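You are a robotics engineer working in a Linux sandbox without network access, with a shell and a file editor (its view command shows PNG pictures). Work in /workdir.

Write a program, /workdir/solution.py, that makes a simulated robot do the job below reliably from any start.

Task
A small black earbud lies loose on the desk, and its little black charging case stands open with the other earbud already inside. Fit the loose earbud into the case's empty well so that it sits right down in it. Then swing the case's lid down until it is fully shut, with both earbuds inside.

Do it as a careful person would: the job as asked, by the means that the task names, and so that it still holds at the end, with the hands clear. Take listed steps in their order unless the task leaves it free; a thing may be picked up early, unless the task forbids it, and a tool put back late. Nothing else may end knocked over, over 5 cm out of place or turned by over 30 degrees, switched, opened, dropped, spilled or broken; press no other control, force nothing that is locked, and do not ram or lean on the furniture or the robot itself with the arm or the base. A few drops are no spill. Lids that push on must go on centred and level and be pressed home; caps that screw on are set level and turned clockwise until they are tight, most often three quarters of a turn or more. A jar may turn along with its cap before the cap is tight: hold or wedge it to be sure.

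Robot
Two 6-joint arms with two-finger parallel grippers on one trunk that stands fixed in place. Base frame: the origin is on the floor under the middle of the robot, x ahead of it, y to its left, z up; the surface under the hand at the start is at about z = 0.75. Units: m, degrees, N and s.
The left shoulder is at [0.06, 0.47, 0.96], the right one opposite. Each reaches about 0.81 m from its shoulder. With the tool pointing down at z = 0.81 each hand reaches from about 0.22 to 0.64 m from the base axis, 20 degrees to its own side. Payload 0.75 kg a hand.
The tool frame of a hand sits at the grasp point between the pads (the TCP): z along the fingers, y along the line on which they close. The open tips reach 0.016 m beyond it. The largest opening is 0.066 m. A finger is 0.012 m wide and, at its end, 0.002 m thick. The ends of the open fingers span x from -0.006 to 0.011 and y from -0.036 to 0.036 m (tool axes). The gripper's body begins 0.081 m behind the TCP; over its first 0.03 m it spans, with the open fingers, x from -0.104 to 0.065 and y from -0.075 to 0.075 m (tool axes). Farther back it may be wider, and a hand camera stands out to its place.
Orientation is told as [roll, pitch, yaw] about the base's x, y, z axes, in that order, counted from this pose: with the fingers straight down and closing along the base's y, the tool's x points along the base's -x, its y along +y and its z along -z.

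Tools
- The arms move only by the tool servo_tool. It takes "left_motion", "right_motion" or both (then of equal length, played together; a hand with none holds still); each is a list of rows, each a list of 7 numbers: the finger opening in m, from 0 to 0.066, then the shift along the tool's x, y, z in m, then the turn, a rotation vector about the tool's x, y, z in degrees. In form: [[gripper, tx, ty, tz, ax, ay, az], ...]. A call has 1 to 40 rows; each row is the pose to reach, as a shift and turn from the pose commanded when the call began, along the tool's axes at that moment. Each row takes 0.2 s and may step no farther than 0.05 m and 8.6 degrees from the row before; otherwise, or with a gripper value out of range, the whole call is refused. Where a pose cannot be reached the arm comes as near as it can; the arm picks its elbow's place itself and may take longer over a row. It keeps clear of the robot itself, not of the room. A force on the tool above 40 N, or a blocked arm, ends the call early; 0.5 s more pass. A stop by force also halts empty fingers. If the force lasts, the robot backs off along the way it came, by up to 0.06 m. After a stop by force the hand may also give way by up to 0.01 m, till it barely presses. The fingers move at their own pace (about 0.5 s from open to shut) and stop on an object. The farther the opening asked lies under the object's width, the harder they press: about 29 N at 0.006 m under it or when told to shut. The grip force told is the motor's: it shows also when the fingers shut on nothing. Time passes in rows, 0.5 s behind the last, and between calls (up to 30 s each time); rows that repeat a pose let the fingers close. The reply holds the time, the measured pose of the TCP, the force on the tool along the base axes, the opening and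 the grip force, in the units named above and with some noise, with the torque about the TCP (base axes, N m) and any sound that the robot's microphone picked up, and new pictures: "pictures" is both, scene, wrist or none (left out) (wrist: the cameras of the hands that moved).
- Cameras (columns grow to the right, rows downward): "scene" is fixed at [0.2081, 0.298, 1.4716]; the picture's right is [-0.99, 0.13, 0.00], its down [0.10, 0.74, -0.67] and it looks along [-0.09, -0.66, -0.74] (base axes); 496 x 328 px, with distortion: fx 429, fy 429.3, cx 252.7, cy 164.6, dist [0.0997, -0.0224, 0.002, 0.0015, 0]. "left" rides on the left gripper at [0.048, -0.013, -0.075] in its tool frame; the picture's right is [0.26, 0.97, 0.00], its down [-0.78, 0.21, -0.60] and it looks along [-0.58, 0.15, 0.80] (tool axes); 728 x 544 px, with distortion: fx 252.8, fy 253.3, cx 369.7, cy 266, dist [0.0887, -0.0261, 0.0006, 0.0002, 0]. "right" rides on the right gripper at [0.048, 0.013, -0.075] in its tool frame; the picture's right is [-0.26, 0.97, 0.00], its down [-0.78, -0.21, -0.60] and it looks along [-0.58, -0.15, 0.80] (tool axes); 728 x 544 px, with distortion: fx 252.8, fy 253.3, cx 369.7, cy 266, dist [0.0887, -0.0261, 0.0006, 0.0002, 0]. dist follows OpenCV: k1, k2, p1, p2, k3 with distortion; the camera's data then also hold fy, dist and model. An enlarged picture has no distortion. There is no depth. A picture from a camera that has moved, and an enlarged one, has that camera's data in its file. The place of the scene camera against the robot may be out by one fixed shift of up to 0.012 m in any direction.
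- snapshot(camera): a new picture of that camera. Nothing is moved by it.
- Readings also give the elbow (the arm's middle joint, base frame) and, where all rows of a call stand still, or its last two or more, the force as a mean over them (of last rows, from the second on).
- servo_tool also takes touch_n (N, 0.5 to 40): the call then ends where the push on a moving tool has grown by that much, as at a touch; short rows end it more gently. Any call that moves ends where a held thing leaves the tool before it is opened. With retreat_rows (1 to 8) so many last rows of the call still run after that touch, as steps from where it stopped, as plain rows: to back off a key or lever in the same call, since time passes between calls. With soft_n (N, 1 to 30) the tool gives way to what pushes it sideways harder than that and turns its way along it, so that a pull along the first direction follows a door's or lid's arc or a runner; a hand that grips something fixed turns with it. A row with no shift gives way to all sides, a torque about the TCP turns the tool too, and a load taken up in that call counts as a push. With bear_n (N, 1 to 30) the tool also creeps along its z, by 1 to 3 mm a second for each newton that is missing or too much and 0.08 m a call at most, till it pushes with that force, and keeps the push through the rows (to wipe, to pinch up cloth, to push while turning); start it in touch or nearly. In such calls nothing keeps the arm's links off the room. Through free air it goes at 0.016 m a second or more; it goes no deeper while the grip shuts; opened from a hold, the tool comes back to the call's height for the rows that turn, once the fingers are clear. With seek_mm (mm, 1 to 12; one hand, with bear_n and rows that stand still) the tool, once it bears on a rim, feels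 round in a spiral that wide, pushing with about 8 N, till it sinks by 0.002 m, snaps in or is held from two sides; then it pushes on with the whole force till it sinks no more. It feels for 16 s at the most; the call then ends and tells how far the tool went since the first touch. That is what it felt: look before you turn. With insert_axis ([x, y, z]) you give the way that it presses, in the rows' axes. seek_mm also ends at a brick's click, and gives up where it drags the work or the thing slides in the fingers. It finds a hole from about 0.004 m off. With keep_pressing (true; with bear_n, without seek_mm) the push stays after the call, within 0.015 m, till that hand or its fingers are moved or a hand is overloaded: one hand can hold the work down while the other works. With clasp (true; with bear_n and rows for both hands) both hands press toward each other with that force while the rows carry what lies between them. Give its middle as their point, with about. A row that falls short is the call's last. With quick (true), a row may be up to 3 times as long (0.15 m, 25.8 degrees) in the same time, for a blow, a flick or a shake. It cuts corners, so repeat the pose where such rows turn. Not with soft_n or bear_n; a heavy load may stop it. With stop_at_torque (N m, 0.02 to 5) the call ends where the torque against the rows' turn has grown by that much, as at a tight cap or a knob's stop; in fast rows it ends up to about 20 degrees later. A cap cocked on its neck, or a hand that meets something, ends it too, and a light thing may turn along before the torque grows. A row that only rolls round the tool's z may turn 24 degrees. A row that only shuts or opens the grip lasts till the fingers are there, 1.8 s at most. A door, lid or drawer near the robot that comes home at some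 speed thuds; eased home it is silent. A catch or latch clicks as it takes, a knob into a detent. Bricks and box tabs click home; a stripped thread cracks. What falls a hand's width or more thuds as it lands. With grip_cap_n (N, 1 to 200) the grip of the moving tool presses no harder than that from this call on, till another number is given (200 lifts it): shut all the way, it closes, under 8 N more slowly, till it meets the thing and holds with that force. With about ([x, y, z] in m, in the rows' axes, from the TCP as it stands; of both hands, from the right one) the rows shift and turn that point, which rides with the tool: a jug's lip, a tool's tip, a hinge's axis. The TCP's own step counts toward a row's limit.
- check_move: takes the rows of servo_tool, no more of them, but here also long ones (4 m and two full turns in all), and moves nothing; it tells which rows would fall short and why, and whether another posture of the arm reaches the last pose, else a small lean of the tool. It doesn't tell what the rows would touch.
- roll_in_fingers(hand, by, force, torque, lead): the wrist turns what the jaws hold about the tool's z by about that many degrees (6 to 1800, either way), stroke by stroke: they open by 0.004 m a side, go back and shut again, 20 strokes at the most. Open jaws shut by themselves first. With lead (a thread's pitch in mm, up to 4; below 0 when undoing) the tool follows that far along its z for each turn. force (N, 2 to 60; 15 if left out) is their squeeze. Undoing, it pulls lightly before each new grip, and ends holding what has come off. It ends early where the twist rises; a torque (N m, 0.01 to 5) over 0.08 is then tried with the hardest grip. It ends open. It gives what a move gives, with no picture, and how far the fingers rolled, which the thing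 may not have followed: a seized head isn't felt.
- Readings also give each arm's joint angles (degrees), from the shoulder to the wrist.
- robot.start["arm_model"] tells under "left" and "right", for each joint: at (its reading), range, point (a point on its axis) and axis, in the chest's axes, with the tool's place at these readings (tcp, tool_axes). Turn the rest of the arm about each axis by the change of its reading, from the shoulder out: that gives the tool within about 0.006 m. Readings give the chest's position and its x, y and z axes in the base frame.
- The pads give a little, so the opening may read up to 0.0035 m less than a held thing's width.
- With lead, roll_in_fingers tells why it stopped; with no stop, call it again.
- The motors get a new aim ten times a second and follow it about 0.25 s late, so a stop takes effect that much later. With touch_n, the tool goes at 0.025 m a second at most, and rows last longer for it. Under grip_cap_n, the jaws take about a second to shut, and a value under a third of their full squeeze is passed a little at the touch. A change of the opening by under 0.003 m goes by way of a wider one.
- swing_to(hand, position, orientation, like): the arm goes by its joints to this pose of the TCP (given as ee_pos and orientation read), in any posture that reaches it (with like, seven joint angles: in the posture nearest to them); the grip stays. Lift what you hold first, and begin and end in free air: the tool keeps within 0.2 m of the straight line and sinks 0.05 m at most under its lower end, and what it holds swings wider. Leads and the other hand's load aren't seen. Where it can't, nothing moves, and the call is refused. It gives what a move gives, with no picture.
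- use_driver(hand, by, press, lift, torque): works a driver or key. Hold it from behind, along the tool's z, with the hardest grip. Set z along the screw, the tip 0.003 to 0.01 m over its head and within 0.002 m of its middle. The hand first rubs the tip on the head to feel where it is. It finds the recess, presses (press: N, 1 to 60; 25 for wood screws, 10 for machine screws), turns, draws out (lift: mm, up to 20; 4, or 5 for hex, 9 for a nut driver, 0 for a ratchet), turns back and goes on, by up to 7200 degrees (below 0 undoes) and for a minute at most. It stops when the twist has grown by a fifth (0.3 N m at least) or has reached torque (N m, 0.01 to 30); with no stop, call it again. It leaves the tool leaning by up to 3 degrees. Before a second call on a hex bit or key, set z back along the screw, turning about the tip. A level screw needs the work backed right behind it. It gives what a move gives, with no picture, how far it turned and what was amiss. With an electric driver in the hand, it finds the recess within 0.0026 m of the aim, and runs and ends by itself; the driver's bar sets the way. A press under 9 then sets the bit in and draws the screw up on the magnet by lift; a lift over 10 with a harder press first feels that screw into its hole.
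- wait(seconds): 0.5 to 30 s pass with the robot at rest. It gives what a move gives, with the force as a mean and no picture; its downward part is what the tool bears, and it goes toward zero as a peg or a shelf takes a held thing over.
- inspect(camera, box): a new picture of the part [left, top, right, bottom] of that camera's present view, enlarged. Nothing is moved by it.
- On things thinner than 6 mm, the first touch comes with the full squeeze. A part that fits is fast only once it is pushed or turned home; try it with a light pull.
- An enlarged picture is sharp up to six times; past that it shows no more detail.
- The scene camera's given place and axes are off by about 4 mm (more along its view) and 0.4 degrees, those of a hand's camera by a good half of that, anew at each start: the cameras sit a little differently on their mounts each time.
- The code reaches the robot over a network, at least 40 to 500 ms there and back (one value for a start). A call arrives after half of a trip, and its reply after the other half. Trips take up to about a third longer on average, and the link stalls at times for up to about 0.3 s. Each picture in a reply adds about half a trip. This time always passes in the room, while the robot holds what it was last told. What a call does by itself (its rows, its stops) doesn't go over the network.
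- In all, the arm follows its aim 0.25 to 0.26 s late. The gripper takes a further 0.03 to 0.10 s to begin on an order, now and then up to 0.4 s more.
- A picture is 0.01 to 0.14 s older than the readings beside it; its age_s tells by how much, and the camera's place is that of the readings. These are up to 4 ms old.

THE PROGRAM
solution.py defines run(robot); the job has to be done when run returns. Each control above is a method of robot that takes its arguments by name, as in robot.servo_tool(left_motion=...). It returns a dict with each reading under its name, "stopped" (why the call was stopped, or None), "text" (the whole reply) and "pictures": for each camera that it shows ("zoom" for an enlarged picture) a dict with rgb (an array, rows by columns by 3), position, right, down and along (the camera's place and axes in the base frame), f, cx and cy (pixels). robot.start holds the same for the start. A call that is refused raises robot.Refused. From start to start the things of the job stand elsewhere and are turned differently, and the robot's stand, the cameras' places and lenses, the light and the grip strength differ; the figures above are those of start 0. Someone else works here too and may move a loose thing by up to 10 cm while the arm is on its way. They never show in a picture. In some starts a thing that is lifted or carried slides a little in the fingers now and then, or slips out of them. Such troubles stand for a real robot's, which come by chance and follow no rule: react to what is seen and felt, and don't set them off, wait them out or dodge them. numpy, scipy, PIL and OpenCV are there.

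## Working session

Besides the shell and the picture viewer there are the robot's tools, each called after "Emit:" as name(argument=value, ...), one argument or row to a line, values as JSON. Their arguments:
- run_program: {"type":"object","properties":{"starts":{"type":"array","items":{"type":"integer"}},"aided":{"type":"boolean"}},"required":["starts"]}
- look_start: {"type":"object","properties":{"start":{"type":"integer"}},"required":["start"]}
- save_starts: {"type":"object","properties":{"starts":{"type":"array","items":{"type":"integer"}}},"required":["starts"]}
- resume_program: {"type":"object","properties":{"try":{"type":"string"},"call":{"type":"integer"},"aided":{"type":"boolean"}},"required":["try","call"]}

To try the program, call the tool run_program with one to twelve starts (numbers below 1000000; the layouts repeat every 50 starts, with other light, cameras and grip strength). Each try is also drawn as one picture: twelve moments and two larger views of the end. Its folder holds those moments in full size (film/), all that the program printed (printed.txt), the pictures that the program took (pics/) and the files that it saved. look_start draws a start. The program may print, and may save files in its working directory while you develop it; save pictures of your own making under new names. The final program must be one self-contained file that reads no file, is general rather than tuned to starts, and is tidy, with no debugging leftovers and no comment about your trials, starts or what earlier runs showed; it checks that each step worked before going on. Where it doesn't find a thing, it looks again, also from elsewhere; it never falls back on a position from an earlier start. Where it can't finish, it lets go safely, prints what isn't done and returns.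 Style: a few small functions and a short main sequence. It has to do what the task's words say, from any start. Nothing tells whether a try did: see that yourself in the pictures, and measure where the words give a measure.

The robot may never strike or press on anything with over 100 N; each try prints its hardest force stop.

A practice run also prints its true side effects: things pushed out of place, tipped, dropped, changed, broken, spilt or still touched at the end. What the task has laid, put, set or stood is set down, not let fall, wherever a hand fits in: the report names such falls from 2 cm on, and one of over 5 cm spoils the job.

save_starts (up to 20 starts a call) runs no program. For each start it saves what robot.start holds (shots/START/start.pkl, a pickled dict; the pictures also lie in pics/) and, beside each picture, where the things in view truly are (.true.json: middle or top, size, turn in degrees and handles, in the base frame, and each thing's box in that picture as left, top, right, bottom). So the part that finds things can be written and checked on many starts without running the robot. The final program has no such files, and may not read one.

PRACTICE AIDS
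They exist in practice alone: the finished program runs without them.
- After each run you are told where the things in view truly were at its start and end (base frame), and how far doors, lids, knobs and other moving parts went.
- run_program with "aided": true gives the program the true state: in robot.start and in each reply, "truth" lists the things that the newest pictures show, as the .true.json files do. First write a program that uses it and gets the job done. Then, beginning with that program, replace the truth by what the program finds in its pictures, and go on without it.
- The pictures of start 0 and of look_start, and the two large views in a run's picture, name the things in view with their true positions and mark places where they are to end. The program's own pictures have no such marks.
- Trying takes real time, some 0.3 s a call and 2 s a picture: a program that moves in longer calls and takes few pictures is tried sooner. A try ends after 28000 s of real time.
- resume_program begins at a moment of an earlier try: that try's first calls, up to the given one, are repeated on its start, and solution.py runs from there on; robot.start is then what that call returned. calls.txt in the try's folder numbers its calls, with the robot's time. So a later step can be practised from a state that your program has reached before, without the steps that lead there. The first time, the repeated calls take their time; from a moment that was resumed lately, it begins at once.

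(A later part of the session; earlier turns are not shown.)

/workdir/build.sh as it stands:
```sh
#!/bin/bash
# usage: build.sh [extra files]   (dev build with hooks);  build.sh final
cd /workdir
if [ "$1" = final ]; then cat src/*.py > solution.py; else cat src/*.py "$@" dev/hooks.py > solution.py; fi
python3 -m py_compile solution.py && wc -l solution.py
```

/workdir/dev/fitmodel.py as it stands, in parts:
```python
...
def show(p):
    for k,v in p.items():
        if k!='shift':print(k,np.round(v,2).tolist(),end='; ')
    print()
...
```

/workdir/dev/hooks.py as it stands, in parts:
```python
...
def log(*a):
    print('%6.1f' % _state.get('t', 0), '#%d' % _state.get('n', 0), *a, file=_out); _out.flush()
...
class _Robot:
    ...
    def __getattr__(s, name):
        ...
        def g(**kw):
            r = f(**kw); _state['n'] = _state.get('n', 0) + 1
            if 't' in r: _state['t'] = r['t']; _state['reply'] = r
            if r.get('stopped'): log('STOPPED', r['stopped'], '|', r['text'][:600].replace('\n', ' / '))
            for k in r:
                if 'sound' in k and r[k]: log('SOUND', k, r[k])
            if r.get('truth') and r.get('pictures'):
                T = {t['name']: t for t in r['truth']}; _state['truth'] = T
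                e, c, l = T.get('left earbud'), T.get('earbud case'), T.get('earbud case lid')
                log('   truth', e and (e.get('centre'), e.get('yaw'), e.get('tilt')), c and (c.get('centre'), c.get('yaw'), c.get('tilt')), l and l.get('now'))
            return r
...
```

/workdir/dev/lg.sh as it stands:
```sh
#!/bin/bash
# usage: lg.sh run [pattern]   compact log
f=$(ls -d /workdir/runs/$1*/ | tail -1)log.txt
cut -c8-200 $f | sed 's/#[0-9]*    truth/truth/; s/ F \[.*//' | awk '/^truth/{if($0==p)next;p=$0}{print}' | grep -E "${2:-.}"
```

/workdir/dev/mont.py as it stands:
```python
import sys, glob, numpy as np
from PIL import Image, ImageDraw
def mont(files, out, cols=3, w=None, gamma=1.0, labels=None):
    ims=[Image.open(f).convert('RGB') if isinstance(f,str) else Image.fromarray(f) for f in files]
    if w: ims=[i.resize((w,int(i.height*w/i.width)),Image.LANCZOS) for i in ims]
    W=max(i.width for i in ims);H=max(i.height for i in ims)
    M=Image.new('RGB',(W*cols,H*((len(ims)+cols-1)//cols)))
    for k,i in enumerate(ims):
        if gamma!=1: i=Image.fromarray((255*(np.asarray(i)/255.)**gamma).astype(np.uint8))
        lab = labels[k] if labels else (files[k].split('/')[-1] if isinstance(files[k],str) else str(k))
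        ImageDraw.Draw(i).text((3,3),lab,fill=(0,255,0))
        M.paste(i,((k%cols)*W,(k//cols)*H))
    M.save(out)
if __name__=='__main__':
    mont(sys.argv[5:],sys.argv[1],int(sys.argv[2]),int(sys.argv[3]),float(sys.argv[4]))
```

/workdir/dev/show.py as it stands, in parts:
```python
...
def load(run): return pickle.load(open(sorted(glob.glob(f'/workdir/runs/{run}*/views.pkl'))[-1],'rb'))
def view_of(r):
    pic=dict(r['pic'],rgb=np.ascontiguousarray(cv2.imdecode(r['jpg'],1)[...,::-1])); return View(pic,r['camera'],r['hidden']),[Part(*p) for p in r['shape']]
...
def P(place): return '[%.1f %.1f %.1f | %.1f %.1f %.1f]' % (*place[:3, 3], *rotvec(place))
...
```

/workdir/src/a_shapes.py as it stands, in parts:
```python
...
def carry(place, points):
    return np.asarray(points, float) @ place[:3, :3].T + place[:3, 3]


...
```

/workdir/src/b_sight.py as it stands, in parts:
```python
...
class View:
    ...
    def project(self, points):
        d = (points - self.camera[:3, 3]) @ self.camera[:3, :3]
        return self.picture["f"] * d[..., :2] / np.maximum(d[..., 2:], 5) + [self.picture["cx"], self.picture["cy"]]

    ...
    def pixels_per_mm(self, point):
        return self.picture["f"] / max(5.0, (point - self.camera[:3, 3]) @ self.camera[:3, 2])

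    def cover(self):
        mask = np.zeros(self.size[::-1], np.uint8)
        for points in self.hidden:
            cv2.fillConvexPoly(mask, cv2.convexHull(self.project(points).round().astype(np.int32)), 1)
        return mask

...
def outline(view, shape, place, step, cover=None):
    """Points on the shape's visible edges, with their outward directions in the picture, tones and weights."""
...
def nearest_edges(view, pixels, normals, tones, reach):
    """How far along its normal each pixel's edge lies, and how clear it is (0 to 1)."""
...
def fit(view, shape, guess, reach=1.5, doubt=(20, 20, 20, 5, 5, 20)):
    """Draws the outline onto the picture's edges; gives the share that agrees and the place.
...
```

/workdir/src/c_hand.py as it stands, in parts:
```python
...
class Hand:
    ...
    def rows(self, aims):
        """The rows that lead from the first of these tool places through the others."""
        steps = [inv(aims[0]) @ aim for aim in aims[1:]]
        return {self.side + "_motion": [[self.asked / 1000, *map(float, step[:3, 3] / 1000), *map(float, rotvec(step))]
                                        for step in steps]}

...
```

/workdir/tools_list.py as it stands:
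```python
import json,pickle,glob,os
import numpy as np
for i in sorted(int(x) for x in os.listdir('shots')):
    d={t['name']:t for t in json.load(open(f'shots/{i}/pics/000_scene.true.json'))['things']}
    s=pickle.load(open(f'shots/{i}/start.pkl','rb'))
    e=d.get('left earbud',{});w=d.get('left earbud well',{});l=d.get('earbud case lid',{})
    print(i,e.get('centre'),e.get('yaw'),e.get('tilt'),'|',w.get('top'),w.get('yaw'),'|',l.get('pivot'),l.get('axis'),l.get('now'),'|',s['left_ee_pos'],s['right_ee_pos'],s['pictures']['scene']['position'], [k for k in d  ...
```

```bash
cd /workdir; python3 tools_list.py; grep -rh "reach" runs/*/log.txt runs/*/printed.txt 2>/dev/null | cut -c1-400 | sort | uniq | head -10
```

```text
0 [0.246, -0.07, 0.759] 6.0 0 | [0.28, -0.135, 0.754] -88.0 | [0.297, -0.15, 0.769] [0.0, 1.0, 0.0] 105.0 | [0.3542, -0.002, 0.9755] [0.3236, -0.3607, 1.0613] [0.2081 0.298  1.4716] ['left monitor power button']
1 [0.313, 0.082, 0.759] 60.0 0 | [0.28, -0.135, 0.754] -88.0 | [0.297, -0.15, 0.769] [0.0, 1.0, 0.0] 105.0 | [0.3503, 0.0515, 0.9901] [0.3475, -0.2866, 1.0578] [-0.2879 -0.4609  1.3278] ['left monitor power button']
2 [0.251, -0.013, 0.759] 58.0 0 | [0.28, -0.135, 0.754] -88.0 | [0.297, -0.15, 0.769] [0.0, 1.0, 0.0] 105.0 | [0.2892, -0.0123, 0.9383] [0.3177, -0.3108, 0.973] [-0.1838 -0.395   1.4558] ['left monitor power button']
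3 [0.271, -0.142, 0.759] 60.0 0 | [0.28, -0.185, 0.754] -88.0 | [0.297, -0.2, 0.769] [0.0, 1.0, 0.0] 105.0 | [0.3535, 0.0008, 0.9583] [0.3017, -0.4439, 1.0554] [-0.3343 -0.3323  1.3791] []
4 [0.31, -0.016, 0.759] 103.0 0 | [0.28, -0.135, 0.754] -88.0 | [0.297, -0.15, 0.769] [0.0, 1.0, 0.0] 105.0 | [0.2888, -0.0174, 0.9373] [0.2741, -0.3162, 1.0247] [-0.1587 -0.5193  1.3572] []
5 [0.262, 0.078, 0.759] 175.0 0 | [0.28, -0.135, 0.754] -88.0 | [0.297, -0.15, 0.769] [0.0, 1.0, 0.0] 105.0 | [0.2878, 0.0374, 1.0411] [0.3054, -0.2857, 0.9676] [-0.2551 -0.3504  1.4214] ['upper mouse button']
6 [0.224, -0.004, 0.759] -50.0 0 | [0.28, -0.135, 0.754] -88.0 | [0.297, -0.15, 0.769] [0.0, 1.0, 0.0] 105.0 | [0.3543, -0.0051, 0.9805] [0.2737, -0.3168, 1.0579] [-0.2212 -0.2904  1.4991] ['left monitor power button']
7 [0.317, -0.088, 0.759] -28.0 0 | [0.28, -0.135, 0.754] -88.0 | [0.297, -0.15, 0.769] [0.0, 1.0, 0.0] 105.0 | [0.2868, -0.0368, 0.9368] [0.3075, -0.2834, 1.0264] [-0.1873 -0.2649  1.4535] []
8 [0.328, -0.08, 0.759] -92.0 0 | [0.28, -0.135, 0.754] -88.0 | [0.297, -0.15, 0.769] [0.0, 1.0, 0.0] 105.0 | [0.2902, -0.0112, 1.042] [0.3009, -0.3965, 1.0213] [-0.2432 -0.4093  1.4259] ['left monitor power button', 'right monitor', 'upper mouse button', 'upright mouse', 'lower mouse button']
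9 [0.331, -0.069, 0.759] 114.0 0 | [0.28, -0.135, 0.754] -88.0 | [0.297, -0.15, 0.769] [0.0, 1.0, 0.0] 105.0 | [0.2887, -0.0119, 0.9381] [0.3324, -0.317, 1.0638] [-0.3136 -0.3966  1.3485] ['left monitor power button']
10 [0.223, 0.008, 0.759] -117.0 0 | [0.28, -0.135, 0.754] -88.0 | [0.297, -0.15, 0.769] [0.0, 1.0, 0.0] 105.0 | [0.353, 0.0246, 0.9697] [0.3058, -0.2851, 1.0656] [-0.1566 -0.48    1.432 ] ['left monitor power button']
11 [0.255, 0.049, 0.759] -138.0 0 | [0.28, -0.135, 0.754] -88.0 | [0.297, -0.15, 0.769] [0.0, 1.0, 0.0] 105.0 | [0.2895, -0.0029, 0.9382] [0.3234, -0.324, 0.988] [0.4252 0.3786 1.4064] ['left monitor power button']
12 [0.281, -0.005, 0.759] -43.0 0 | [0.28, -0.135, 0.754] -88.0 | [0.297, -0.15, 0.769] [0.0, 1.0, 0.0] 105.0 | [0.2885, -0.0139, 0.9374] [0.2845, -0.3067, 1.0075] [0.4572 0.264  1.4155] []
13 [0.305, 0.083, 0.759] -47.0 0 | [0.28, -0.135, 0.754] -88.0 | [0.297, -0.15, 0.769] [0.0, 1.0, 0.0] 105.0 | [0.3496, 0.0542, 0.9823] [0.341, -0.3265, 1.024] [-0.2158 -0.3023  1.5049] ['left monitor power button']
14 [0.245, -0.051, 0.759] -14.0 0 | [0.28, -0.135, 0.754] -88.0 | [0.297, -0.15, 0.769] [0.0, 1.0, 0.0] 105.0 | [0.2884, -0.0232, 0.9842] [0.2875, -0.3369, 0.9947] [-0.2269 -0.5281  1.3516] []
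15 [0.322, -0.104, 0.759] -1.0 0 | [0.28, -0.135, 0.754] -88.0 | [0.297, -0.15, 0.769] [0.0, 1.0, 0.0] 105.0 | [0.2878, -0.0279, 0.9375] [0.2508, -0.3349, 1.0364] [-0.2357 -0.5409  1.258 ] []
16 [0.228, 0.011, 0.759] -146.0 0 | [0.28, -0.135, 0.754] -88.0 | [0.297, -0.15, 0.769] [0.0, 1.0, 0.0] 105.0 | [0.2888, -0.014, 0.9379] [0.2901, -0.3007, 1.0348] [-0.1272 -0.5225  1.417 ] []
17 [0.24, -0.177, 0.759] -178.0 0 | [0.28, -0.185, 0.754] -88.0 | [0.297, -0.2, 0.769] [0.0, 1.0, 0.0] 105.0 | [0.3537, -0.002, 0.9597] [0.3159, -0.3336, 1.0253] [-0.1611 -0.3419  1.4602] []
18 [0.311, 0.027, 0.759] -85.0 0 | [0.28, -0.135, 0.754] -88.0 | [0.297, -0.15, 0.769] [0.0, 1.0, 0.0] 105.0 | [0.2894, 0.0174, 1.0417] [0.3461, -0.2988, 1.0561] [-0.2759 -0.5005  1.3115] ['left monitor power button', 'speaker louder button', 'right monitor', 'upper mouse button', 'speaker play button']
19 [0.275, 0.063, 0.759] -73.0 0 | [0.28, -0.135, 0.754] -88.0 | [0.297, -0.15, 0.769] [0.0, 1.0, 0.0] 105.0 | [0.3512, 0.0466, 1.0074] [0.3181, -0.271, 0.9868] [-0.011   0.3271  1.4746] []
20 [0.321, -0.113, 0.759] 45.0 0 | [0.28, -0.185, 0.754] -88.0 | [0.297, -0.2, 0.769] [0.0, 1.0, 0.0] 105.0 | [0.2864, -0.0419, 0.9361] [0.2624, -0.326, 0.9851] [-0.196  -0.4584  1.3516] []
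21 [0.26, -0.026, 0.759] -61.0 0 | [0.23, -0.185, 0.754] -88.0 | [0.247, -0.2, 0.769] [0.0, 1.0, 0.0] 105.0 | [0.2843, -0.0518, 0.9378] [0.3053, -0.3348, 1.0563] [-0.3253 -0.2423  1.4672] ['left monitor power button']
22 [0.239, 0.085, 0.759] -1.0 0 | [0.28, -0.135, 0.754] -88.0 | [0.297, -0.15, 0.769] [0.0, 1.0, 0.0] 105.0 | [0.3536, 0.0198, 0.9587] [0.3217, -0.2675, 0.9942] [-0.2252 -0.3483  1.4522] []
23 [0.223, -0.109, 0.759] -112.0 0 | [0.28, -0.135, 0.754] -88.0 | [0.297, -0.15, 0.769] [0.0, 1.0, 0.0] 105.0 | [0.2865, -0.0383, 0.9373] [0.243, -0.3405, 1.0458] [-0.2223 -0.3914  1.4507] []
24 [0.293, 0.026, 0.759] -159.0 0 | [0.28, -0.135, 0.754] -88.0 | [0.297, -0.15, 0.769] [0.0, 1.0, 0.0] 105.0 | [0.3511, 0.0433, 0.9985] [0.3213, -0.2679, 0.9726] [-0.3472 -0.312   1.2761] []
25 [0.206, -0.082, 0.759] 130.0 0 | [0.23, -0.135, 0.754] -88.0 | [0.247, -0.15, 0.769] [0.0, 1.0, 0.0] 105.0 | [0.2855, -0.0454, 0.9376] [0.2309, -0.3496, 1.0326] [ 0.1167 -0.7474  1.2914] []
26 [0.249, -0.051, 0.759] 132.0 0 | [0.28, -0.135, 0.754] -88.0 | [0.297, -0.15, 0.769] [0.0, 1.0, 0.0] 105.0 | [0.2902, 0.0073, 1.0488] [0.2928, -0.2977, 0.9905] [0.0451 0.2652 1.4667] ['upper mouse button', 'upright mouse', 'mouse mat']
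27 [0.285, -0.089, 0.759] -93.0 0 | [0.28, -0.135, 0.754] -88.0 | [0.297, -0.15, 0.769] [0.0, 1.0, 0.0] 105.0 | [0.2879, -0.0265, 0.9377] [0.3203, -0.3129, 0.9799] [-0.0302  0.3785  1.2633] ['left monitor power button']
28 [0.22, 0.05, 0.759] -80.0 0 | [0.28, -0.135, 0.754] -88.0 | [0.297, -0.15, 0.769] [0.0, 1.0, 0.0] 105.0 | [0.2893, -0.0057, 0.9378] [0.3329, -0.3568, 0.9973] [-0.0219  0.373   1.4666] []
29 [0.284, 0.006, 0.759] 126.0 0 | [0.28, -0.135, 0.754] -88.0 | [0.297, -0.15, 0.769] [0.0, 1.0, 0.0] 105.0 | [0.3535, 0.0132, 1.0039] [0.2868, -0.3041, 1.0556] [-0.0607  0.4424  1.2725] ['left monitor power button']
30 [0.264, -0.041, 0.759] -58.0 0 | [0.23, -0.185, 0.754] -88.0 | [0.247, -0.2, 0.769] [0.0, 1.0, 0.0] 105.0 | [0.2852, -0.0491, 0.9368] [0.2256, -0.3529, 1.0652] [-0.1002 -0.509   1.4714] []
31 [0.259, -0.065, 0.759] 67.0 0 | [0.28, -0.135, 0.754] -88.0 | [0.297, -0.15, 0.769] [0.0, 1.0, 0.0] 105.0 | [0.2888, 0.0065, 0.9389] [0.2781, -0.3127, 1.0188] [-0.2977 -0.4562  1.2905] []
32 [0.323, 0.08, 0.759] 71.0 0 | [0.28, -0.135, 0.754] -88.0 | [0.297, -0.15, 0.769] [0.0, 1.0, 0.0] 105.0 | [0.3505, 0.0499, 1.0054] [0.3337, -0.2526, 0.9868] [-0.1071 -0.3436  1.4735] []
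33 [0.263, 0.013, 0.759] 28.0 0 | [0.28, -0.135, 0.754] -88.0 | [0.297, -0.15, 0.769] [0.0, 1.0, 0.0] 105.0 | [0.2887, -0.0121, 0.9374] [0.3054, -0.3309, 1.0089] [-0.1401 -0.5311  1.4099] []
34 [0.254, -0.024, 0.759] 151.0 0 | [0.23, -0.135, 0.754] -88.0 | [0.247, -0.15, 0.769] [0.0, 1.0, 0.0] 105.0 | [0.2872, -0.036, 0.9377] [0.2878, -0.3032, 0.9633] [-0.0327  0.4005  1.3456] []
35 [0.322, -0.092, 0.759] -13.0 0 | [0.28, -0.135, 0.754] -88.0 | [0.297, -0.15, 0.769] [0.0, 1.0, 0.0] 105.0 | [0.288, -0.0278, 0.9378] [0.271, -0.3189, 1.003] [0.0713 0.2176 1.4476] []
36 [0.22, -0.098, 0.759] -106.0 0 | [0.28, -0.135, 0.754] -88.0 | [0.297, -0.15, 0.769] [0.0, 1.0, 0.0] 105.0 | [0.2887, -0.0186, 0.9377] [0.2413, -0.3425, 1.0676] [-0.1488 -0.5288  1.4198] []
37 [0.219, 0.002, 0.759] -90.0 0 | [0.28, -0.135, 0.754] -88.0 | [0.297, -0.15, 0.769] [0.0, 1.0, 0.0] 105.0 | [0.2889, -0.01, 0.938] [0.2978, -0.3439, 1.0168] [-0.2585 -0.332   1.4838] []
38 [0.297, -0.024, 0.759] 128.0 0 | [0.28, -0.135, 0.754] -88.0 | [0.297, -0.15, 0.769] [0.0, 1.0, 0.0] 105.0 | [0.2901, 0.0123, 1.0389] [0.2708, -0.319, 1.0578] [-0.3468 -0.3735  1.311 ] ['left monitor power button', 'right monitor', 'left monitor']
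39 [0.282, -0.012, 0.759] 35.0 0 | [0.28, -0.135, 0.754] -88.0 | [0.297, -0.15, 0.769] [0.0, 1.0, 0.0] 105.0 | [0.2892, -0.0021, 0.9383] [0.2612, -0.3267, 1.0207] [-0.0295  0.4262  1.2878] []
    return self.robot.check_move(**self.rows(aims))["every row is in reach"]
KeyError: 'every row is in reach'
```

```bash
cd /workdir; python3 - <<'E'
import re
p='src/c_hand.py'; s=open(p).read()
s=s.replace('''return self.robot.check_move(**self.rows(aims))["every row is in reach"]''','''return "every row is in reach" in self.robot.check_move(**self.rows(aims))''')
open(p,'w').write(s)
p='dev/hooks.py'; s=open(p).read()
s=s.replace('''            for k in r:
                if 'sound' ''','''            if name == 'check_move': log('check', len(list(kw.values())[0]), 'rows', r['text'][:420].replace('\\n', ' / '))
            for k in r:
                if 'sound' ''')
open(p,'w').write(s)
E
./build.sh; sed -i 's/cut -c8-200/cut -c8-${W:-200}/' dev/lg.sh
```

```text
816 solution.py
```

Emit:
run_program(
  starts=[0],
  aided=true,
)

```text
start 0: the program ran to its end; ended at 382 s after 123 calls; force stops 0; side effects: none; picture: runs/018_start0/film.png
truly, at the start (base frame, m): left earbud middle [0.246, -0.07, 0.759], turned 6.0 degrees; left earbud well top [0.28, -0.135, 0.754], turned -88.0 degrees; earbud case lid middle [0.309, -0.15, 0.784], turned to 105.0 degrees (shut 0.0, open 105.0); left monitor power button middle [0.493, -0.266, 1.101], slid to -0.0 (shut 0.0, open 0.002); keyboard right alt key middle [0.389, -0.01, 0.759], slid to -0.0 (shut 0.0, open 0.002); keyboard menu key middle [0.387, -0.038, 0.759], slid to -0.0 (shut 0.0, open 0.002); keyboard dot key middle [0.408, -0.002, 0.759], slid to -0.0 (shut 0.0, open 0.002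); keyboard slash key middle [0.407, -0.021, 0.759], slid to -0.0 (shut 0.0, open 0.002); keyboard comma key middle [0.409, 0.016, 0.759], slid to -0.0 (shut 0.0, open 0.002); keyboard right control key middle [0.386, -0.066, 0.759], slid to -0.0 (shut 0.0, open 0.002); keyboard m key middle [0.41, 0.035, 0.759], slid to -0.0 (shut 0.0, open 0.002); keyboard right shift key middle [0.405, -0.055, 0.759], slid to -0.0 (shut 0.0, open 0.002); keyboard semicolon key middle [0.426, -0.012, 0.759], slid to -0.0 (shut 0.0, open 0.002); keyboard l key middle [0.427, 0.006, 0.759], slid to -0.0 (shut 0.0, open 0.002); keyboard quote key middle [0.425, -0.031, 0.759], slid to -0.0 (shut 0.0, open 0.002); keyboard space key middle [0.393, 0.064, 0.759], slid to -0.0 (shut 0.0, open 0.002)
truly, at the end (base frame, m): left earbud middle [0.281, -0.137, 0.763], turned -89.0 degrees; left earbud well top [0.282, -0.135, 0.754], turned -87.0 degrees; earbud case lid middle [0.311, -0.15, 0.784], turned to 105.0 degrees (shut 0.0, open 105.0); cord sleeve middle [0.316, 0.349, 0.758], turned -87.0 degrees; keyboard control key middle [0.4, 0.184, 0.759], slid to -0.0 (shut 0.0, open 0.002); keyboard function key middle [0.398, 0.158, 0.759], slid to -0.0 (shut 0.0, open 0.002); keyboard shift key middle [0.418, 0.176, 0.759], slid to -0.0 (shut 0.0, open 0.002); keyboard alt key middle [0.397, 0.135, 0.759], slid to -0.0 (shut 0.0, open 0.002); headphone lead middle [0.403, 0.353, 0.758]; keyboard caps lock key middle [0.437, 0.179, 0.759], slid to -0.0 (shut 0.0, open 0.002); keyboard z key middle [0.416, 0.146, 0.759], slid to -0.0 (shut 0.0, open 0.002); keyboard keypad enter key middle [0.387, -0.209, 0.759], slid to -0.0 (shut 0.0, open 0.002); right earbud middle [0.282, -0.165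, 0.763], turned -91.0 degrees; keyboard keypad dot key middle [0.379, -0.19, 0.759], slid to -0.0 (shut 0.0, open 0.002); keyboard a key middle [0.435, 0.154, 0.759], slid to -0.0 (shut 0.0, open 0.002); keyboard x key middle [0.415, 0.127, 0.759], slid to -0.0 (shut 0.0, open 0.002)
truly, parts that move: earbud case lid turns from 0 (shut) to 105 (open) degrees: 105 at the start, 105 to 105 on the way, 105 at the end; left monitor power button slides from 0 (shut) to 2 (open) mm: -0 at the start, -0 to -0 on the way, -0 at the end; keyboard right alt key slides from 0 (shut) to 2 (open) mm: -0 at the start, -0 to -0 on the way, -0 at the end; keyboard menu key slides from 0 (shut) to 2 (open) mm: -0 at the start, -0 to -0 on the way, -0 at the end; keyboard dot key slides from 0 (shut) to 2 (open) mm: -0 at the start, -0 to -0 on the way, -0 at the end; keyboard slash key slides from 0 (shut) to 2 (open) mm: -0 at the start, -0 to -0 on the way, -0 at the end; keyboard comma key slides from 0 (shut) to 2 (open) mm: -0 at the start, -0 to -0 on the way, -0 at the end; keyboard right control key slides from 0 (shut) to 2 (open) mm: -0 at the start, -0 to -0 on the way, -0 at the end
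FAILED a thing is not to be seen where it should be
FAILED the earbud is not to be found
FAILED the earbud is not to be found
FAILED the earbud is not to be found
```

```bash
cd /workdir; W=520 dev/lg.sh 018_start0 | awk 'NR>28' | head -120 | sed 's/ vs guess.*//' 
```

```text
#16 locate v18 8 share 0.76 [279.8 -144.1 760.6 | 1.8 0.7 -90.5]
#17 locate v19 3 share 0.90 [245.1 -66.3 759.4 | -0.1 0.9 5.5]
#18 opening 23.68 -> 23.0 0.0 [258.1 -108.2 900.7 | yaw 0.0 tilt 15.7]
#19 check 3 rows every row is in reach
#19 opening 23.68 -> 23.0 0.0 [258.1 -108.2 900.7 | yaw 0.0 tilt 15.7]
#21 move r [245.3 -66.2 826.9 | yaw 95.5 tilt 6.0] d 85.8 err [-0.43 -1.62 -0.5 ] [-0.54 -0.05 -0.21]
#22 locate v20 3 share 0.85 [242.9 -76.8 756.2 | -0.3 0.7 4.6]
#23 move r [243.6 -76.4 778.6 | yaw 94.6 tilt 6.0] d 48.4 err [-0.07  0.65 -0.84] [-0.18  0.04  0.04]
#24 locate v21 3 share 0.90 [244.2 -76.0 756.9 | -0.7 -0.7 3.9]
#25 move r [243.9 -75.7 779.4 | yaw 93.9 tilt 6.0] d 1.9 err [ 1.03  0.12 -0.14] [ 0.18 -0.01  0.19]
#26 locate v22 3 share 0.90 [243.7 -76.0 756.7 | -0.2 -0.2 3.8]
#27 move r [243.6 -75.9 764.2 | yaw 93.8 tilt 6.0] d 15.2 err [-1.26 -2.16 -1.18] [-0.45  0.35 -0.06]
#28 locate v23 3 share 0.91 [243.9 -75.8 756.4 | -0.2 -0.8 3.5]
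#29 move r [243.7 -75.8 763.9 | yaw 93.5 tilt 6.0] d 3.5 err [1.35 2.74 0.37] [ 0.54 -0.45 -0.09]
#30 locate v24 3 share 0.92 [243.4 -76.1 756.5 | 0.0 0.3 3.7]
#31 move r [243.5 -76.1 764.0 | yaw 93.7 tilt 6.0] d 2.8 err [-0.4  -2.53 -0.77] [-0.44  0.15 -0.21]
#32 locate v25 3 share 0.91 [243.9 -75.7 756.5 | -0.1 -0.4 3.5]
#33 move r [243.8 -75.7 764.0 | yaw 93.5 tilt 6.0] d 3.6 err [0.57 2.04 1.12] [ 0.26 -0.11  0.08]
#34 locate v26 3 share 0.92 [243.5 -76.1 756.5 | 0.1 0.3 3.7]
#35 move r [243.6 -76.2 764.0 | yaw 93.7 tilt 6.0] d 2.2 err [-0.93 -1.22 -0.3 ] [-0.34  0.15 -0.15]
#36 locate v27 3 share 0.90 [243.5 -76.0 756.5 | -0.1 -0.3 3.5]
#37 move r [243.4 -76.0 764.0 | yaw 93.5 tilt 6.0] d 2.6 err [0.01 1.44 0.58] [0.22 0.1  0.21]
#38 locate v28 3 share 0.91 [243.5 -76.0 756.5 | 0.0 0.0 3.6]
#39 opening 9.68 -> 14.8 29.0 [243.3 -75.0 764.5 | yaw 93.7 tilt 5.8]
#40 move r [243.3 -75.0 776.5 | yaw 93.7 tilt 5.8] d 12.0 err [ 0.72 -0.2  -0.  ] [ 0.01 -0.1   0.01]
truth ([0.247, -0.07, 0.771], 6.0, 0) ([0.28, -0.15, 0.759], -90.0, 0) 105.0
#41 locate v29 3 share 0.95 [244.6 -76.4 769.1 | -0.2 -0.5 3.5]
#41 held [-0.6 -0.2 7.8 | -124.5 123.9 -5.9]
#42 move r [292.8 -85.0 795.0 | yaw 93.7 tilt 6.0] d 52.5 err [-0.94 -0.12 -0.42] [-0.05  0.13 -0.04]
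#44 move r [293.2 -85.0 795.0 | yaw -0.3 tilt 5.7] d 1.4 err [-1.16  0.3   1.87] [ 0.38 -0.01 -0.14]
truth ([0.294, -0.086, 0.79], -89.0, 0) ([0.28, -0.15, 0.759], -90.0, 0) 105.0
#45 locate v30 3 share 0.96 [292.1 -84.6 789.2 | 0.3 0.7 -90.5]
#45 held [-0.6 -0.1 7.6 | -124.5 124.3 -6.0]
#46 locate v31 8 share 0.80 [276.3 -148.2 757.2 | 0.6 0.8 -91.6]
#47 move r [278.0 -98.7 791.6 | yaw -1.6 tilt 5.6] d 20.8 err [-0.22  0.13 -0.38] [ 0.02 -0.19 -0.03]
#48 move r [277.0 -133.7 791.6 | yaw -1.6 tilt 5.6] d 35.1 err [ 0.15  0.39 -0.46] [-0.08  0.02  0.07]
truth ([0.279, -0.135, 0.785], -89.0, 1) ([0.28, -0.15, 0.759], -90.0, 0) 105.0
#49 locate v32 8 share 0.88 [278.4 -148.6 757.8 | 0.8 -0.8 -92.4]
#50 locate v33 3 share 0.94 [277.4 -133.4 784.5 | 1.5 -3.0 -91.6]
#50 held [-1.1 -0.2 6.9 | -122.2 122.0 -8.9]
#50 off [-0.1 -1.0 22.6 | 2.8 -0.9 0.8]
#51 move r [278.4 -133.4 780.9 | yaw -2.3 tilt 9.2] d 10.7 err [0.86 1.57 0.58] [ 0.17 -0.18  0.06]
truth ([0.28, -0.134, 0.774], -90.0, 3) ([0.28, -0.15, 0.759], -90.0, 0) 105.0
#52 locate v34 8 share 0.86 [279.1 -147.8 758.6 | 0.4 -0.2 -92.4]
#53 locate v35 3 share 0.95 [279.2 -132.0 774.5 | -0.5 0.8 -92.3]
#53 held [-1.0 -0.2 7.0 | -122.6 122.5 -8.3]
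#53 off [-0.9 -0.3 11.8 | -0.8 0.2 0.1]
#54 move r [279.6 -132.8 770.3 | yaw -2.4 tilt 8.5] d 11.3 err [-0.26 -1.04  1.01] [ 0.01  0.18 -0.02]
truth ([0.28, -0.136, 0.764], -90.0, 3) ([0.281, -0.149, 0.76], -90.0, 1) 105.0
#55 locate v36 8 share 0.87 [279.7 -147.8 758.9 | -1.0 0.4 -92.5]
#56 locate v37 3 share 0.98 [279.7 -133.7 764.5 | 1.0 -0.7 -92.4]
#56 held [-1.1 -0.2 6.9 | -122.3 122.1 -9.0]
#56 off final [1.1 -0.9 1.7 | 1.1 0.2 0.1]
#57 opening 18.3 -> 18.0 0.0 [279.8 -134.1 771.3 | yaw -2.2 tilt 7.9]
#58 move r [279.8 -134.1 801.3 | yaw -2.2 tilt 7.9] d 30.0 err [-1.27 -1.15  0.14] [-0.1   0.31  0.2 ]
#59 move r [300.6 -133.5 818.8 | yaw -2.5 tilt 6.0] d 28.1 err [ 0.73 -0.75 -0.22] [-0.07 -0.08 -0.22]
truth ([0.281, -0.137, 0.763], -89.0, 0) ([0.282, -0.15, 0.759], -89.0, 0) 105.0
#60 locate v38 8 share 0.59 [279.6 -147.4 757.7 | 0.2 0.7 -91.0]
#61 locate v39 8 share 0.60 [279.5 -147.5 757.6 | 0.1 0.7 -90.9]
#61 FAILED a thing is not to be seen where it should be
#62 move r [301.4 -134.1 879.3 | yaw -2.7 tilt 5.9] d 60.0 err [ 0.12 -0.44  1.43] [ 0.22 -0.17 -0.03]
#63 move r [270.0 -190.0 900.0 | yaw 0.0 tilt 15.0] d 66.6 err [-0.66  0.44  0.03] [0.12 0.13 0.04]
#64 opening 66 -> 65.8 0.1 [269.7 -189.8 899.9 | yaw 0.1 tilt 15.0]
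#65 search v40 7 6.1s 0.64 [280.4 -140.5 750.0 | -0.0 -0.0 -90.0] 0.60 [281.0 -141.3 750.0 | 0.0 0.0 90.0] 0.42 [316.0 -145.2 750.0 | 0.0 0.0 90.0]
#65 locate v41 8 share 0.74 [279.8 -142.2 760.1 | 0.8 2.2 -89.9]
#65 locate v42 8 share 0.41 [278.3 -141.3 762.3 | 2.4 -4.5 90.0]
#65 locate v43 8 share 0.44 [311.3 -142.4 757.9 | 3.2 0.8 89.4]
#66 locate v44 8 share 0.53 [280.4 -138.5 752.4 | 5.3 7.2 -89.6]
#67 move r [270.0 -80.0 900.0 | yaw 0.0 tilt 15.0] d 109.6 err [ 1.24  0.2  -1.47] [-0.07  0.13  0.1 ]
#67 opening 66 -> 65.8 0.1 [271.2 -79.8 898.5 | yaw 0.1 tilt 15.1]
#68 search v45 7 6.6s 0.55 [279.8 -149.2 750.0 | -0.0 -0.0 -90.0] 0.50 [279.8 -149.2 750.0 | 0.0 0.0 90.0] 0.38 [287.4 -133.4 750.0 | 0.0 0.0 180.0]
#68 locate v46 8 share 0.76 [277.4 -147.3 758.4 | -1.5 2.3 -89.4]
#68 locate v47 8 share 0.48 [275.8 -146.8 761.0 | 0.6 -0.1 91.1]
#68 locate v48 8 share 0.40 [293.0 -136.0 746.4 | 2.3 1.3 177.7]
#69 locate v49 8 share 0.72 [277.8 -146.6 759.9 | -0.7 1.7 -89.5]
#70 move r [270.0 -30.0 900.0 | yaw 0.0 tilt 15.0] d 50.1 err [-1.02 -0.94 -1.31] [-0.43 -0.05 -0.07]
#70 opening 66 -> 65.8 0.0 [269.0 -30.9 898.7 | yaw -0.1 tilt 15.0]
#71 search v50 3 4.7s 0.49 [274.1 -145.6 750.0 | 0.0 0.0 90.0] 0.49 [275.1 -25.8 750.0 | -0.0 -0.0 -90.0] 0.49 [276.0 -143.8 750.0 | 0.0 0.0 150.0]
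#71 locate v51 3 share 0.49 [273.4 -132.6 774.8 | -7.5 -6.5 111.2]
#71 locate v52 3 share 0.39 [271.6 -24.8 771.2 | -4.8 5.3 -84.2]
#71 locate v53 3 share 0.47 [273.4 -128.3 781.4 | -7.9 -3.2 142.0]
#72 move r [270.0 -170.0 900.0 | yaw 0.0 tilt 15.0] d 139.1 err [-0.25 -0.41 -0.58] [-0.08  0.07  0.12]
#72 opening 66 -> 65.8 0.0 [269.8 -170.4 899.4 | yaw 0.1 tilt 15.1]
#73 search v54 3 5.2s 0.49 [315.6 -167.6 750.0 | 0.0 0.0 -15.0] 0.48 [360.0 -257.5 750.0 | 0.0 0.0 150.0] 0.47 [278.1 -167.5 750.0 | 0.0 0.0 15.0]
#73 locate v55 3 share 0.43 [314.4 -168.6 750.2 | -0.5 6.7 -3.3]
#73 locate v56 3 share 0.46 [351.0 -249.7 771.5 | -5.3 3.1 169.7]
#73 locate v57 3 share 0.52 [273.9 -165.0 784.2 | 0.5 7.2 0.5]
#74 move r [270.0 40.0 900.0 | yaw 2.7 tilt 24.8] d 209.8 err [ 1.29  1.42 -0.16] [ 0.03 -0.04 -0.21]
#74 opening 66 -> 65.8 0.1 [271.3 41.4 899.8 | yaw 2.5 tilt 24.8]
truth ([0.281, -0.137, 0.763], -89.0, 0) None 105.0
#75 search v58 3 5.2s 0.57 [281.7 204.1 750.0 | 0.0 0.0 150.0] 0.51 [184.8 184.1 750.0 | 0.0 0.0 180.0] 0.51 [281.2 201.8 750.0 | 0.0 0.0 90.0]
#75 locate v59 3 share 0.51 [282.6 208.1 744.8 | -0.5 2.2 153.5]
#75 locate v60 3 share 0.38 [179.4 196.3 732.7 | -4.2 -2.8 -178.8]
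#75 locate v61 3 share 0.66 [284.7 218.0 729.3 | -0.3 -4.8 93.9]
#76 locate v62 3 share 0.33 [284.5 215.9 733.2 | 1.1 -7.7 96.9]
#77 move r [320.0 -90.0 900.0 | yaw 0.0 tilt 15.0] d 139.8 err [ 0.06 -0.08 -0.39] [ 0.2  -0.02  0.25]
#77 opening 66 -> 65.8 0.1 [320.1 -90.1 899.6 | yaw 0.3 tilt 15.0]
truth ([0.281, -0.137, 0.763], -89.0, 0) ([0.282, -0.15, 0.759], -89.0, 0) 105.0
#78 search v63 3 4.6s 0.49 [275.9 -23.0 750.0 | 0.0 0.0 -75.0] 0.45 [383.8 -126.0 750.0 | -0.0 -0.0 -90.0] 0.42 [270.3 -152.8 750.0 | 0.0 0.0 120.0]
#78 locate v64 3 share 0.42 [277.0 -28.1 767.3 | -8.5 0.9 -81.7]
#78 locate v65 3 share 0.34 [393.2 -130.3 725.3 | -1.3 -7.1 -90.7]
#78 locate v66 3 share 0.35 [269.9 -152.9 748.5 | 2.6 2.1 115.9]
#79 move r [240.0 -100.0 900.0 | yaw 0.0 tilt 15.0] d 80.6 err [0.79 0.45 0.09] [ 0.04 -0.14 -0.1 ]
#79 opening 66 -> 65.8 0.0 [240.8 -99.6 900.1 | yaw -0.1 tilt 14.9]
#80 search v67 3 5.9s 0.47 [280.5 -168.3 750.0 | 0.0 0.0 165.0] 0.46 [279.3 -166.9 750.0 | 0.0 0.0 90.0] 0.45 [275.1 -152.9 750.0 | 0.0 0.0 30.0]
#80 locate v68 3 share 0.50 [271.9 -158.0 782.5 | 2.8 0.5 177.5]
#80 locate v69 3 share 0.52 [277.3 -162.1 761.6 | -1.0 -5.1 85.1]
#80 locate v70 3 share 0.32 [273.1 -149.2 761.9 | -3.3 -1.2 27.0]
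#81 move r [300.0 -250.0 900.0 | yaw 0.0 tilt 15.0] d 161.8 err [-1.74 -0.19 -0.48] [ 0.24  0.05 -0.26]
#81 opening 66 -> 65.8 0.1 [298.3 -250.2 899.5 | yaw -0.2 tilt 15.1]
#82 search v71 3 4.8s 0.50 [289.1 -134.2 750.0 | -0.0 -0.0 -90.0] 0.49 [285.7 -155.0 750.0 | -0.0 -0.0 -135.0] 0.47 [298.8 -409.0 750.0 | 0.0 0.0 0.0]
#82 locate v72 3 share 0.49 [289.7 -127.2 735.4 | 1.9 7.4 -82.6]
#82 locate v73 3 share 0.46 [286.5 -153.7 748.2 | 5.1 4.0 -139.3]
#82 locate v74 3 share 0.52 [300.5 -426.5 726.6 | 3.1 4.1 -1.5]
#82 FAILED the earbud is not to be found
#83 move r [298.4 -250.0 959.8 | yaw -0.2 tilt 15.0] d 60.0 err [ 0.96 -0.15  0.7 ] [0.1  0.03 0.05]
#84 move r [270.0 -190.0 900.0 | yaw 0.0 tilt 15.0] d 90.2 err [-1.56 -1.13 -0.37] [-0.26  0.16  0.07]
#84 opening 66 -> 65.8 0.1 [268.4 -191.1 899.6 | yaw 0.0 tilt 15.2]
#85 search v75 7 5.4s 0.62 [283.8 -141.7 750.0 | -0.0 -0.0 -90.0] 0.57 [285.9 -142.0 750.0 | 0.0 0.0 90.0] 0.41 [319.3 -144.7 750.0 | 0.0 0.0 90.0]
#85 locate v76 8 share 0.76 [283.0 -143.4 760.3 | 1.1 0.6 -90.2]
```

```bash
cd /workdir; cat dev/t_mv.py; cat dev/show.py | head -60; python3 dev/show.py 018_start0 2 600 38 37
```

```text
import sys,re,numpy as np
np.set_printoptions(precision=2,suppress=True,linewidth=200)
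D=[];C=[]
for f in sys.argv[1:]:
  for l in open(f):
    m=re.search(r' d ([\d.]+) err \[(.*?)\] \[(.*?)\]',l)
    if m: D.append([float(m[1]),*map(float,m[2].split()),*map(float,m[3].split())])
    m=re.search(r'creep \[(.*?)\]',l)
    if m: C.append(list(map(float,m[1].split())))
D=np.array(D)
for lo,hi in ((0,1.5),(1.5,4),(4,15),(15,40),(40,999)):
    d=D[(D[:,0]>=lo)&(D[:,0]<hi)]
    if len(d): print(lo,hi,len(d),'mean',d[:,1:4].mean(0),'std',d[:,1:].std(0),'norm med/max',np.median(np.linalg.norm(d[:,1:4],axis=1)).round(2),np.linalg.norm(d[:,1:4],axis=1).max().round(2))
if C: print('creep',np.mean(C,0),np.std(C,0))
"""usage: show.py rundir cols width v0 v1 ...  -> /tmp/m.png"""
import sys,pickle,glob; sys.path.insert(0,'/workdir/dev')
exec(open('/workdir/src/a_shapes.py').read()+open('/workdir/src/b_sight.py').read())
from mont import mont
np.set_printoptions(precision=2,suppress=True,linewidth=200)
def load(run): return pickle.load(open(sorted(glob.glob(f'/workdir/runs/{run}*/views.pkl'))[-1],'rb'))
def view_of(r):
    pic=dict(r['pic'],rgb=np.ascontiguousarray(cv2.imdecode(r['jpg'],1)[...,::-1])); return View(pic,r['camera'],r['hidden']),[Part(*p) for p in r['shape']]
def draw(v,shape,place,img=None,col=(0,255,0)):
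    if img is None: img=np.ascontiguousarray((255*(v.picture['rgb']/255.)**0.65).astype(np.uint8))
    pts=outline(v,shape,place,5,v.cover())[0]
    for p in v.project(carry(place,pts)): cv2.circle(img,tuple(np.round(p*8).astype(int)),9,col,-1,cv2.LINE_AA,3)
    return img
def P(place): return '[%.1f %.1f %.1f | %.1f %.1f %.1f]' % (*place[:3, 3], *rotvec(place))
if __name__=='__main__':
    V=load(sys.argv[1]); ims=[];labs=[]
    for k in sys.argv[4:]:
        img=None
        for kk,col in zip(k.split('+'),[(0,255,0),(255,0,255),(0,200,255)]):
            r=V[int(kk)]; v,shape=view_of(r); img=draw(v,shape,r['res'][1],img,col)
        ims.append(img); labs.append('v%s #%d %.2f'%(k,r['n'],r['res'][0]))
    mont(ims,'/tmp/m.png',int(sys.argv[2]),int(sys.argv[3]),1.0,labs)
```

View /tmp/m.png

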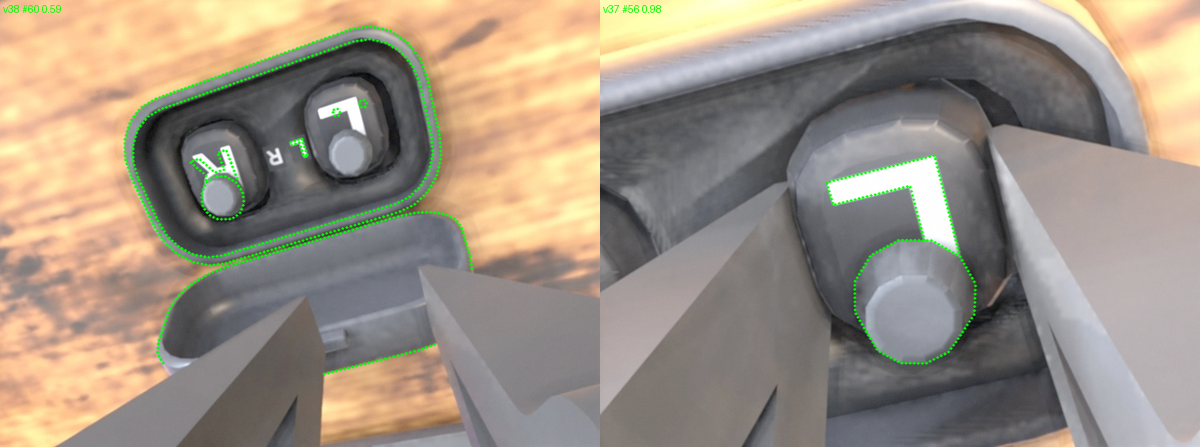

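```bash
cd /workdir; cat > /tmp/t1.py <<'E'
import sys; sys.argv=['x']; __name__='x'
exec(open('/workdir/dev/show.py').read())
for run in ['018_start0','015_start12','017_start1','017_start17']:
    V=load(run)
    for i,r in enumerate(V[:50]):
        if r['kind']=='locate' and len(r['shape'])==8 and r['res'][0]>0.55:
            v,shape=view_of(r)
            a=fit(v,shape,r['res'][1],1.0); b=fit(v,shape[:2]+shape[4:],r['res'][1],1.0)
            print(run,i,'%.2f %.2f'%(a[0],b[0]),P(inv(a[1])@b[1]))
E
python3 /tmp/t1.py
```

```text
018_start0 2 0.82 0.80 [-0.1 -0.0 -0.2 | -0.2 0.1 0.1]
018_start0 5 0.80 0.79 [-0.1 -0.0 -0.1 | -0.1 0.1 0.1]
018_start0 8 0.83 0.82 [0.2 -0.0 -0.1 | -0.2 -0.2 0.0]
018_start0 11 0.81 0.80 [0.1 -0.0 -0.1 | -0.1 -0.1 0.0]
018_start0 12 0.77 0.76 [0.0 -0.0 -0.1 | -0.1 -0.1 -0.0]
018_start0 18 0.77 0.77 [0.0 -0.0 -0.1 | -0.1 -0.1 0.0]
018_start0 31 0.79 0.79 [0.0 -0.0 -0.0 | -0.1 -0.0 0.0]
018_start0 32 0.88 0.88 [0.0 0.0 -0.0 | 0.0 -0.0 -0.0]
018_start0 34 0.86 0.86 [0.0 0.0 0.0 | 0.0 -0.0 -0.0]
018_start0 36 0.88 0.88 [0.0 -0.0 0.0 | -0.0 -0.0 -0.0]
018_start0 38 0.59 0.61 [-0.0 0.0 0.0 | 0.0 0.0 -0.0]
018_start0 39 0.59 0.61 [-0.0 0.0 0.0 | 0.1 0.0 -0.0]
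018_start0 41 0.74 0.74 [0.0 -0.0 -0.0 | -0.1 -0.0 0.0]
018_start0 46 0.75 0.79 [-0.1 0.0 0.0 | 0.0 0.1 0.0]
018_start0 49 0.72 0.75 [-0.0 0.0 0.0 | 0.0 0.0 -0.0]
015_start12 2 0.82 0.82 [0.0 -0.1 -0.0 | -0.2 -0.1 0.1]
015_start12 5 0.75 0.74 [-0.0 -0.0 -0.0 | -0.1 0.0 0.0]
015_start12 16 0.75 0.75 [0.0 0.0 -0.0 | 0.0 -0.0 -0.0]
015_start12 20 0.81 0.79 [0.0 0.0 -0.0 | 0.1 -0.0 -0.0]
015_start12 22 0.80 0.85 [-0.0 0.0 -0.0 | 0.0 0.0 0.0]
015_start12 24 0.84 0.87 [0.0 0.0 -0.0 | 0.1 -0.0 -0.0]
015_start12 26 0.81 0.84 [0.0 0.0 -0.0 | 0.0 -0.0 -0.0]
015_start12 28 0.80 0.84 [-0.0 -0.0 0.0 | -0.0 0.0 0.0]
015_start12 30 0.77 0.81 [-0.0 0.0 0.0 | 0.0 0.0 0.0]
017_start1 2 0.83 0.82 [0.1 -0.1 -0.2 | -0.3 -0.3 0.0]
017_start1 3 0.53 0.60 [-0.4 -0.0 -0.7 | -0.1 1.0 0.1]
017_start1 5 0.80 0.79 [0.0 -0.0 -0.0 | -0.1 0.0 0.0]
017_start1 6 0.80 0.78 [-0.0 -0.0 -0.1 | -0.1 0.1 0.1]
017_start1 17 0.79 0.78 [0.0 -0.0 -0.1 | -0.1 -0.0 0.0]
017_start17 2 0.83 0.82 [0.1 -0.1 -0.2 | -0.3 -0.3 0.0]
017_start17 3 0.53 0.60 [-0.4 -0.0 -0.7 | -0.1 1.0 0.1]
017_start17 5 0.80 0.79 [0.0 -0.0 -0.0 | -0.1 0.0 0.0]
017_start17 6 0.80 0.78 [-0.0 -0.0 -0.1 | -0.1 0.1 0.1]
017_start17 17 0.79 0.78 [0.0 -0.0 -0.1 | -0.1 -0.0 0.0]
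```

```bash
cd /workdir; sed -i "s#glob.glob(f'/workdir/runs/{run}\*/views.pkl')#glob.glob(f'/workdir/runs/{run}/views.pkl')#" dev/show.py; sed -i 's#runs/$1\*/#runs/$1/#' dev/lg.sh; cat > /tmp/t1.py <<'E'
import sys; sys.argv=['x']; __name__='x'
exec(open('/workdir/dev/show.py').read())
def parts(v,shape,place):
    out=[]
    for k in range(len(shape)):
        sh=[p._replace(weight=1.0*(j==k)) for j,p in enumerate(shape)]
        pts,n,t,w=outline(v,sh,place,4,v.cover())
        if len(pts)==0: out.append('   -    '); continue
        m,c=nearest_edges(v,v.project(carry(place,pts)),n,t,3)
        out.append('%3d:%.2f'%(len(pts),np.mean(c*(abs(m)<1.5))))
    return ' '.join(out)
for run in ['018_start0','015_start12','017_start1','017_start17']:
    V=load(run)
    for i,r in enumerate(V[:50]):
        if r['kind']=='locate' and len(r['shape'])==8 and r['res'][0]>0.5:
            v,shape=view_of(r)
            print(run,'%2d'%i,'%.2f'%r['res'][0],parts(v,shape,r['res'][1]),'%.1f'%v.pixels_per_mm(r['res'][1][:3,3]))
E
python3 /tmp/t1.py
```

```text
018_start0  2 0.82  81:0.79 103:0.84   3:1.00   3:1.00   8:0.75  15:1.00  19:0.79  60:0.65 2.4
018_start0  5 0.81 273:0.72 264:0.79   8:1.00   8:1.00  21:1.00  42:0.98  46:0.98 153:0.72 6.1
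018_start0  8 0.81  66:0.80  96:0.96   3:0.67   3:0.67   7:0.71  14:1.00  17:0.71  78:0.56 2.2
018_start0 11 0.81 284:0.73 260:0.91   8:1.00   8:1.00  20:1.00  43:0.98  46:0.96 213:0.55 6.0
018_start0 12 0.78 217:0.77 202:0.69   6:1.00   6:1.00  15:1.00  31:1.00  34:0.94 203:0.68 4.5
018_start0 18 0.76 226:0.70 209:0.82   6:1.00   6:1.00  16:1.00  33:0.97  36:0.89 216:0.61 4.8
018_start0 31 0.80 240:0.75 217:0.84   6:0.83   6:0.67  16:1.00  37:0.97  41:0.94  95:0.45 4.8
018_start0 32 0.88 174:0.89 157:0.82   3:1.00    -       8:1.00  40:0.95  23:0.87  68:0.95 5.5
018_start0 34 0.86 177:0.94 164:0.74    -        -       2:1.00  39:0.97  14:0.86  78:0.98 5.5
018_start0 36 0.87 167:0.90 153:0.83    -        -        -      27:1.00    -      79:0.91 5.4
018_start0 38 0.59 266:0.81 248:0.44   7:0.00   7:0.14  18:1.00  38:0.03  41:0.26 164:0.61 5.2
018_start0 39 0.60 233:0.78 217:0.49   6:0.00   6:0.00  16:1.00  33:0.03  36:0.32 144:0.60 4.6
018_start0 41 0.74  74:0.77  94:0.88   3:0.33   3:0.67   8:0.62  13:0.31  18:0.50  74:0.62 2.4
018_start0 44 0.53 238:0.66 225:0.55   8:0.38   7:0.14  19:0.08  38:0.59  43:0.77 181:0.28 5.7
018_start0 46 0.76  62:0.82  86:0.90   3:0.33   3:0.33   7:0.86  14:0.43  17:0.76  70:0.59 2.2
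018_start0 49 0.72 245:0.73 225:0.94   7:0.01   7:0.14  19:1.00  41:0.02  44:0.27 187:0.66 5.8
015_start12  2 0.84  61:0.87  94:0.88   3:1.00   3:1.00   7:0.86  12:1.00  16:0.81  96:0.57 2.1
015_start12  5 0.77 271:0.72 253:0.71   7:1.00   7:1.00  19:1.00  38:0.97  42:0.88 258:0.65 5.7
015_start12 16 0.72  94:0.60  73:0.89    -        -        -        -        -        -     4.4
015_start12 18 0.53 191:0.65 178:0.70   7:0.01   7:0.01  18:0.00  41:0.32  43:0.35  71:0.30 5.5
015_start12 20 0.81 184:0.83 169:0.75   7:1.00   7:1.00  17:0.83  40:0.97  23:0.87  73:0.64 5.5
015_start12 22 0.81 177:0.92 161:0.74   7:0.29   7:0.00    -      38:0.95   9:0.78  77:0.89 5.5
015_start12 24 0.83 179:0.89 163:0.77   7:0.54   7:0.34   9:1.00  41:0.98  16:0.88  76:0.91 5.5
015_start12 26 0.81 178:0.92 162:0.72   7:0.49   7:0.00   3:1.00  40:0.95  13:0.85  76:0.91 5.5
015_start12 28 0.82 167:0.90 151:0.80   7:0.28   7:0.25    -      25:1.00    -      78:0.80 5.4
015_start12 30 0.78 199:0.89 185:0.86   7:0.20   7:0.08  19:1.00  40:0.30  18:0.37  99:0.63 5.6
017_start1  2 0.83  64:0.74  99:0.95   3:1.00   3:1.00   7:0.86  13:1.00  17:0.76  88:0.51 2.2
017_start1  3 0.56  39:0.44  99:0.94   3:0.67   3:0.01   7:0.62  11:0.05  17:0.20 107:0.06 2.2
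017_start1  5 0.75 281:0.69 263:0.72   7:1.00   7:1.00  19:1.00  40:0.95  44:0.93 232:0.64 5.8
017_start1  6 0.80 209:0.73 195:0.85   6:1.00   6:1.00  14:1.00  29:1.00  33:0.94 198:0.56 4.4
017_start17  2 0.86  55:0.82  93:0.94   3:1.00   3:1.00   7:0.86  12:1.00  16:0.69  95:0.62 2.1
017_start17  3 0.58  39:0.71  94:0.85   3:0.34   3:0.47   7:0.57  11:0.06  17:0.17 100:0.20 2.1
017_start17  5 0.82 275:0.80 257:0.79   7:1.00   7:1.00  19:1.00  39:1.00  43:0.93 261:0.63 5.8
017_start17  6 0.80 187:0.69 175:0.83   6:1.00   6:1.00  15:1.00  31:0.97  34:0.88 134:0.65 4.5
017_start17 17 0.79 228:0.79 213:0.77   6:1.00   6:1.00  16:1.00  32:1.00  36:0.91 217:0.64 4.8
```

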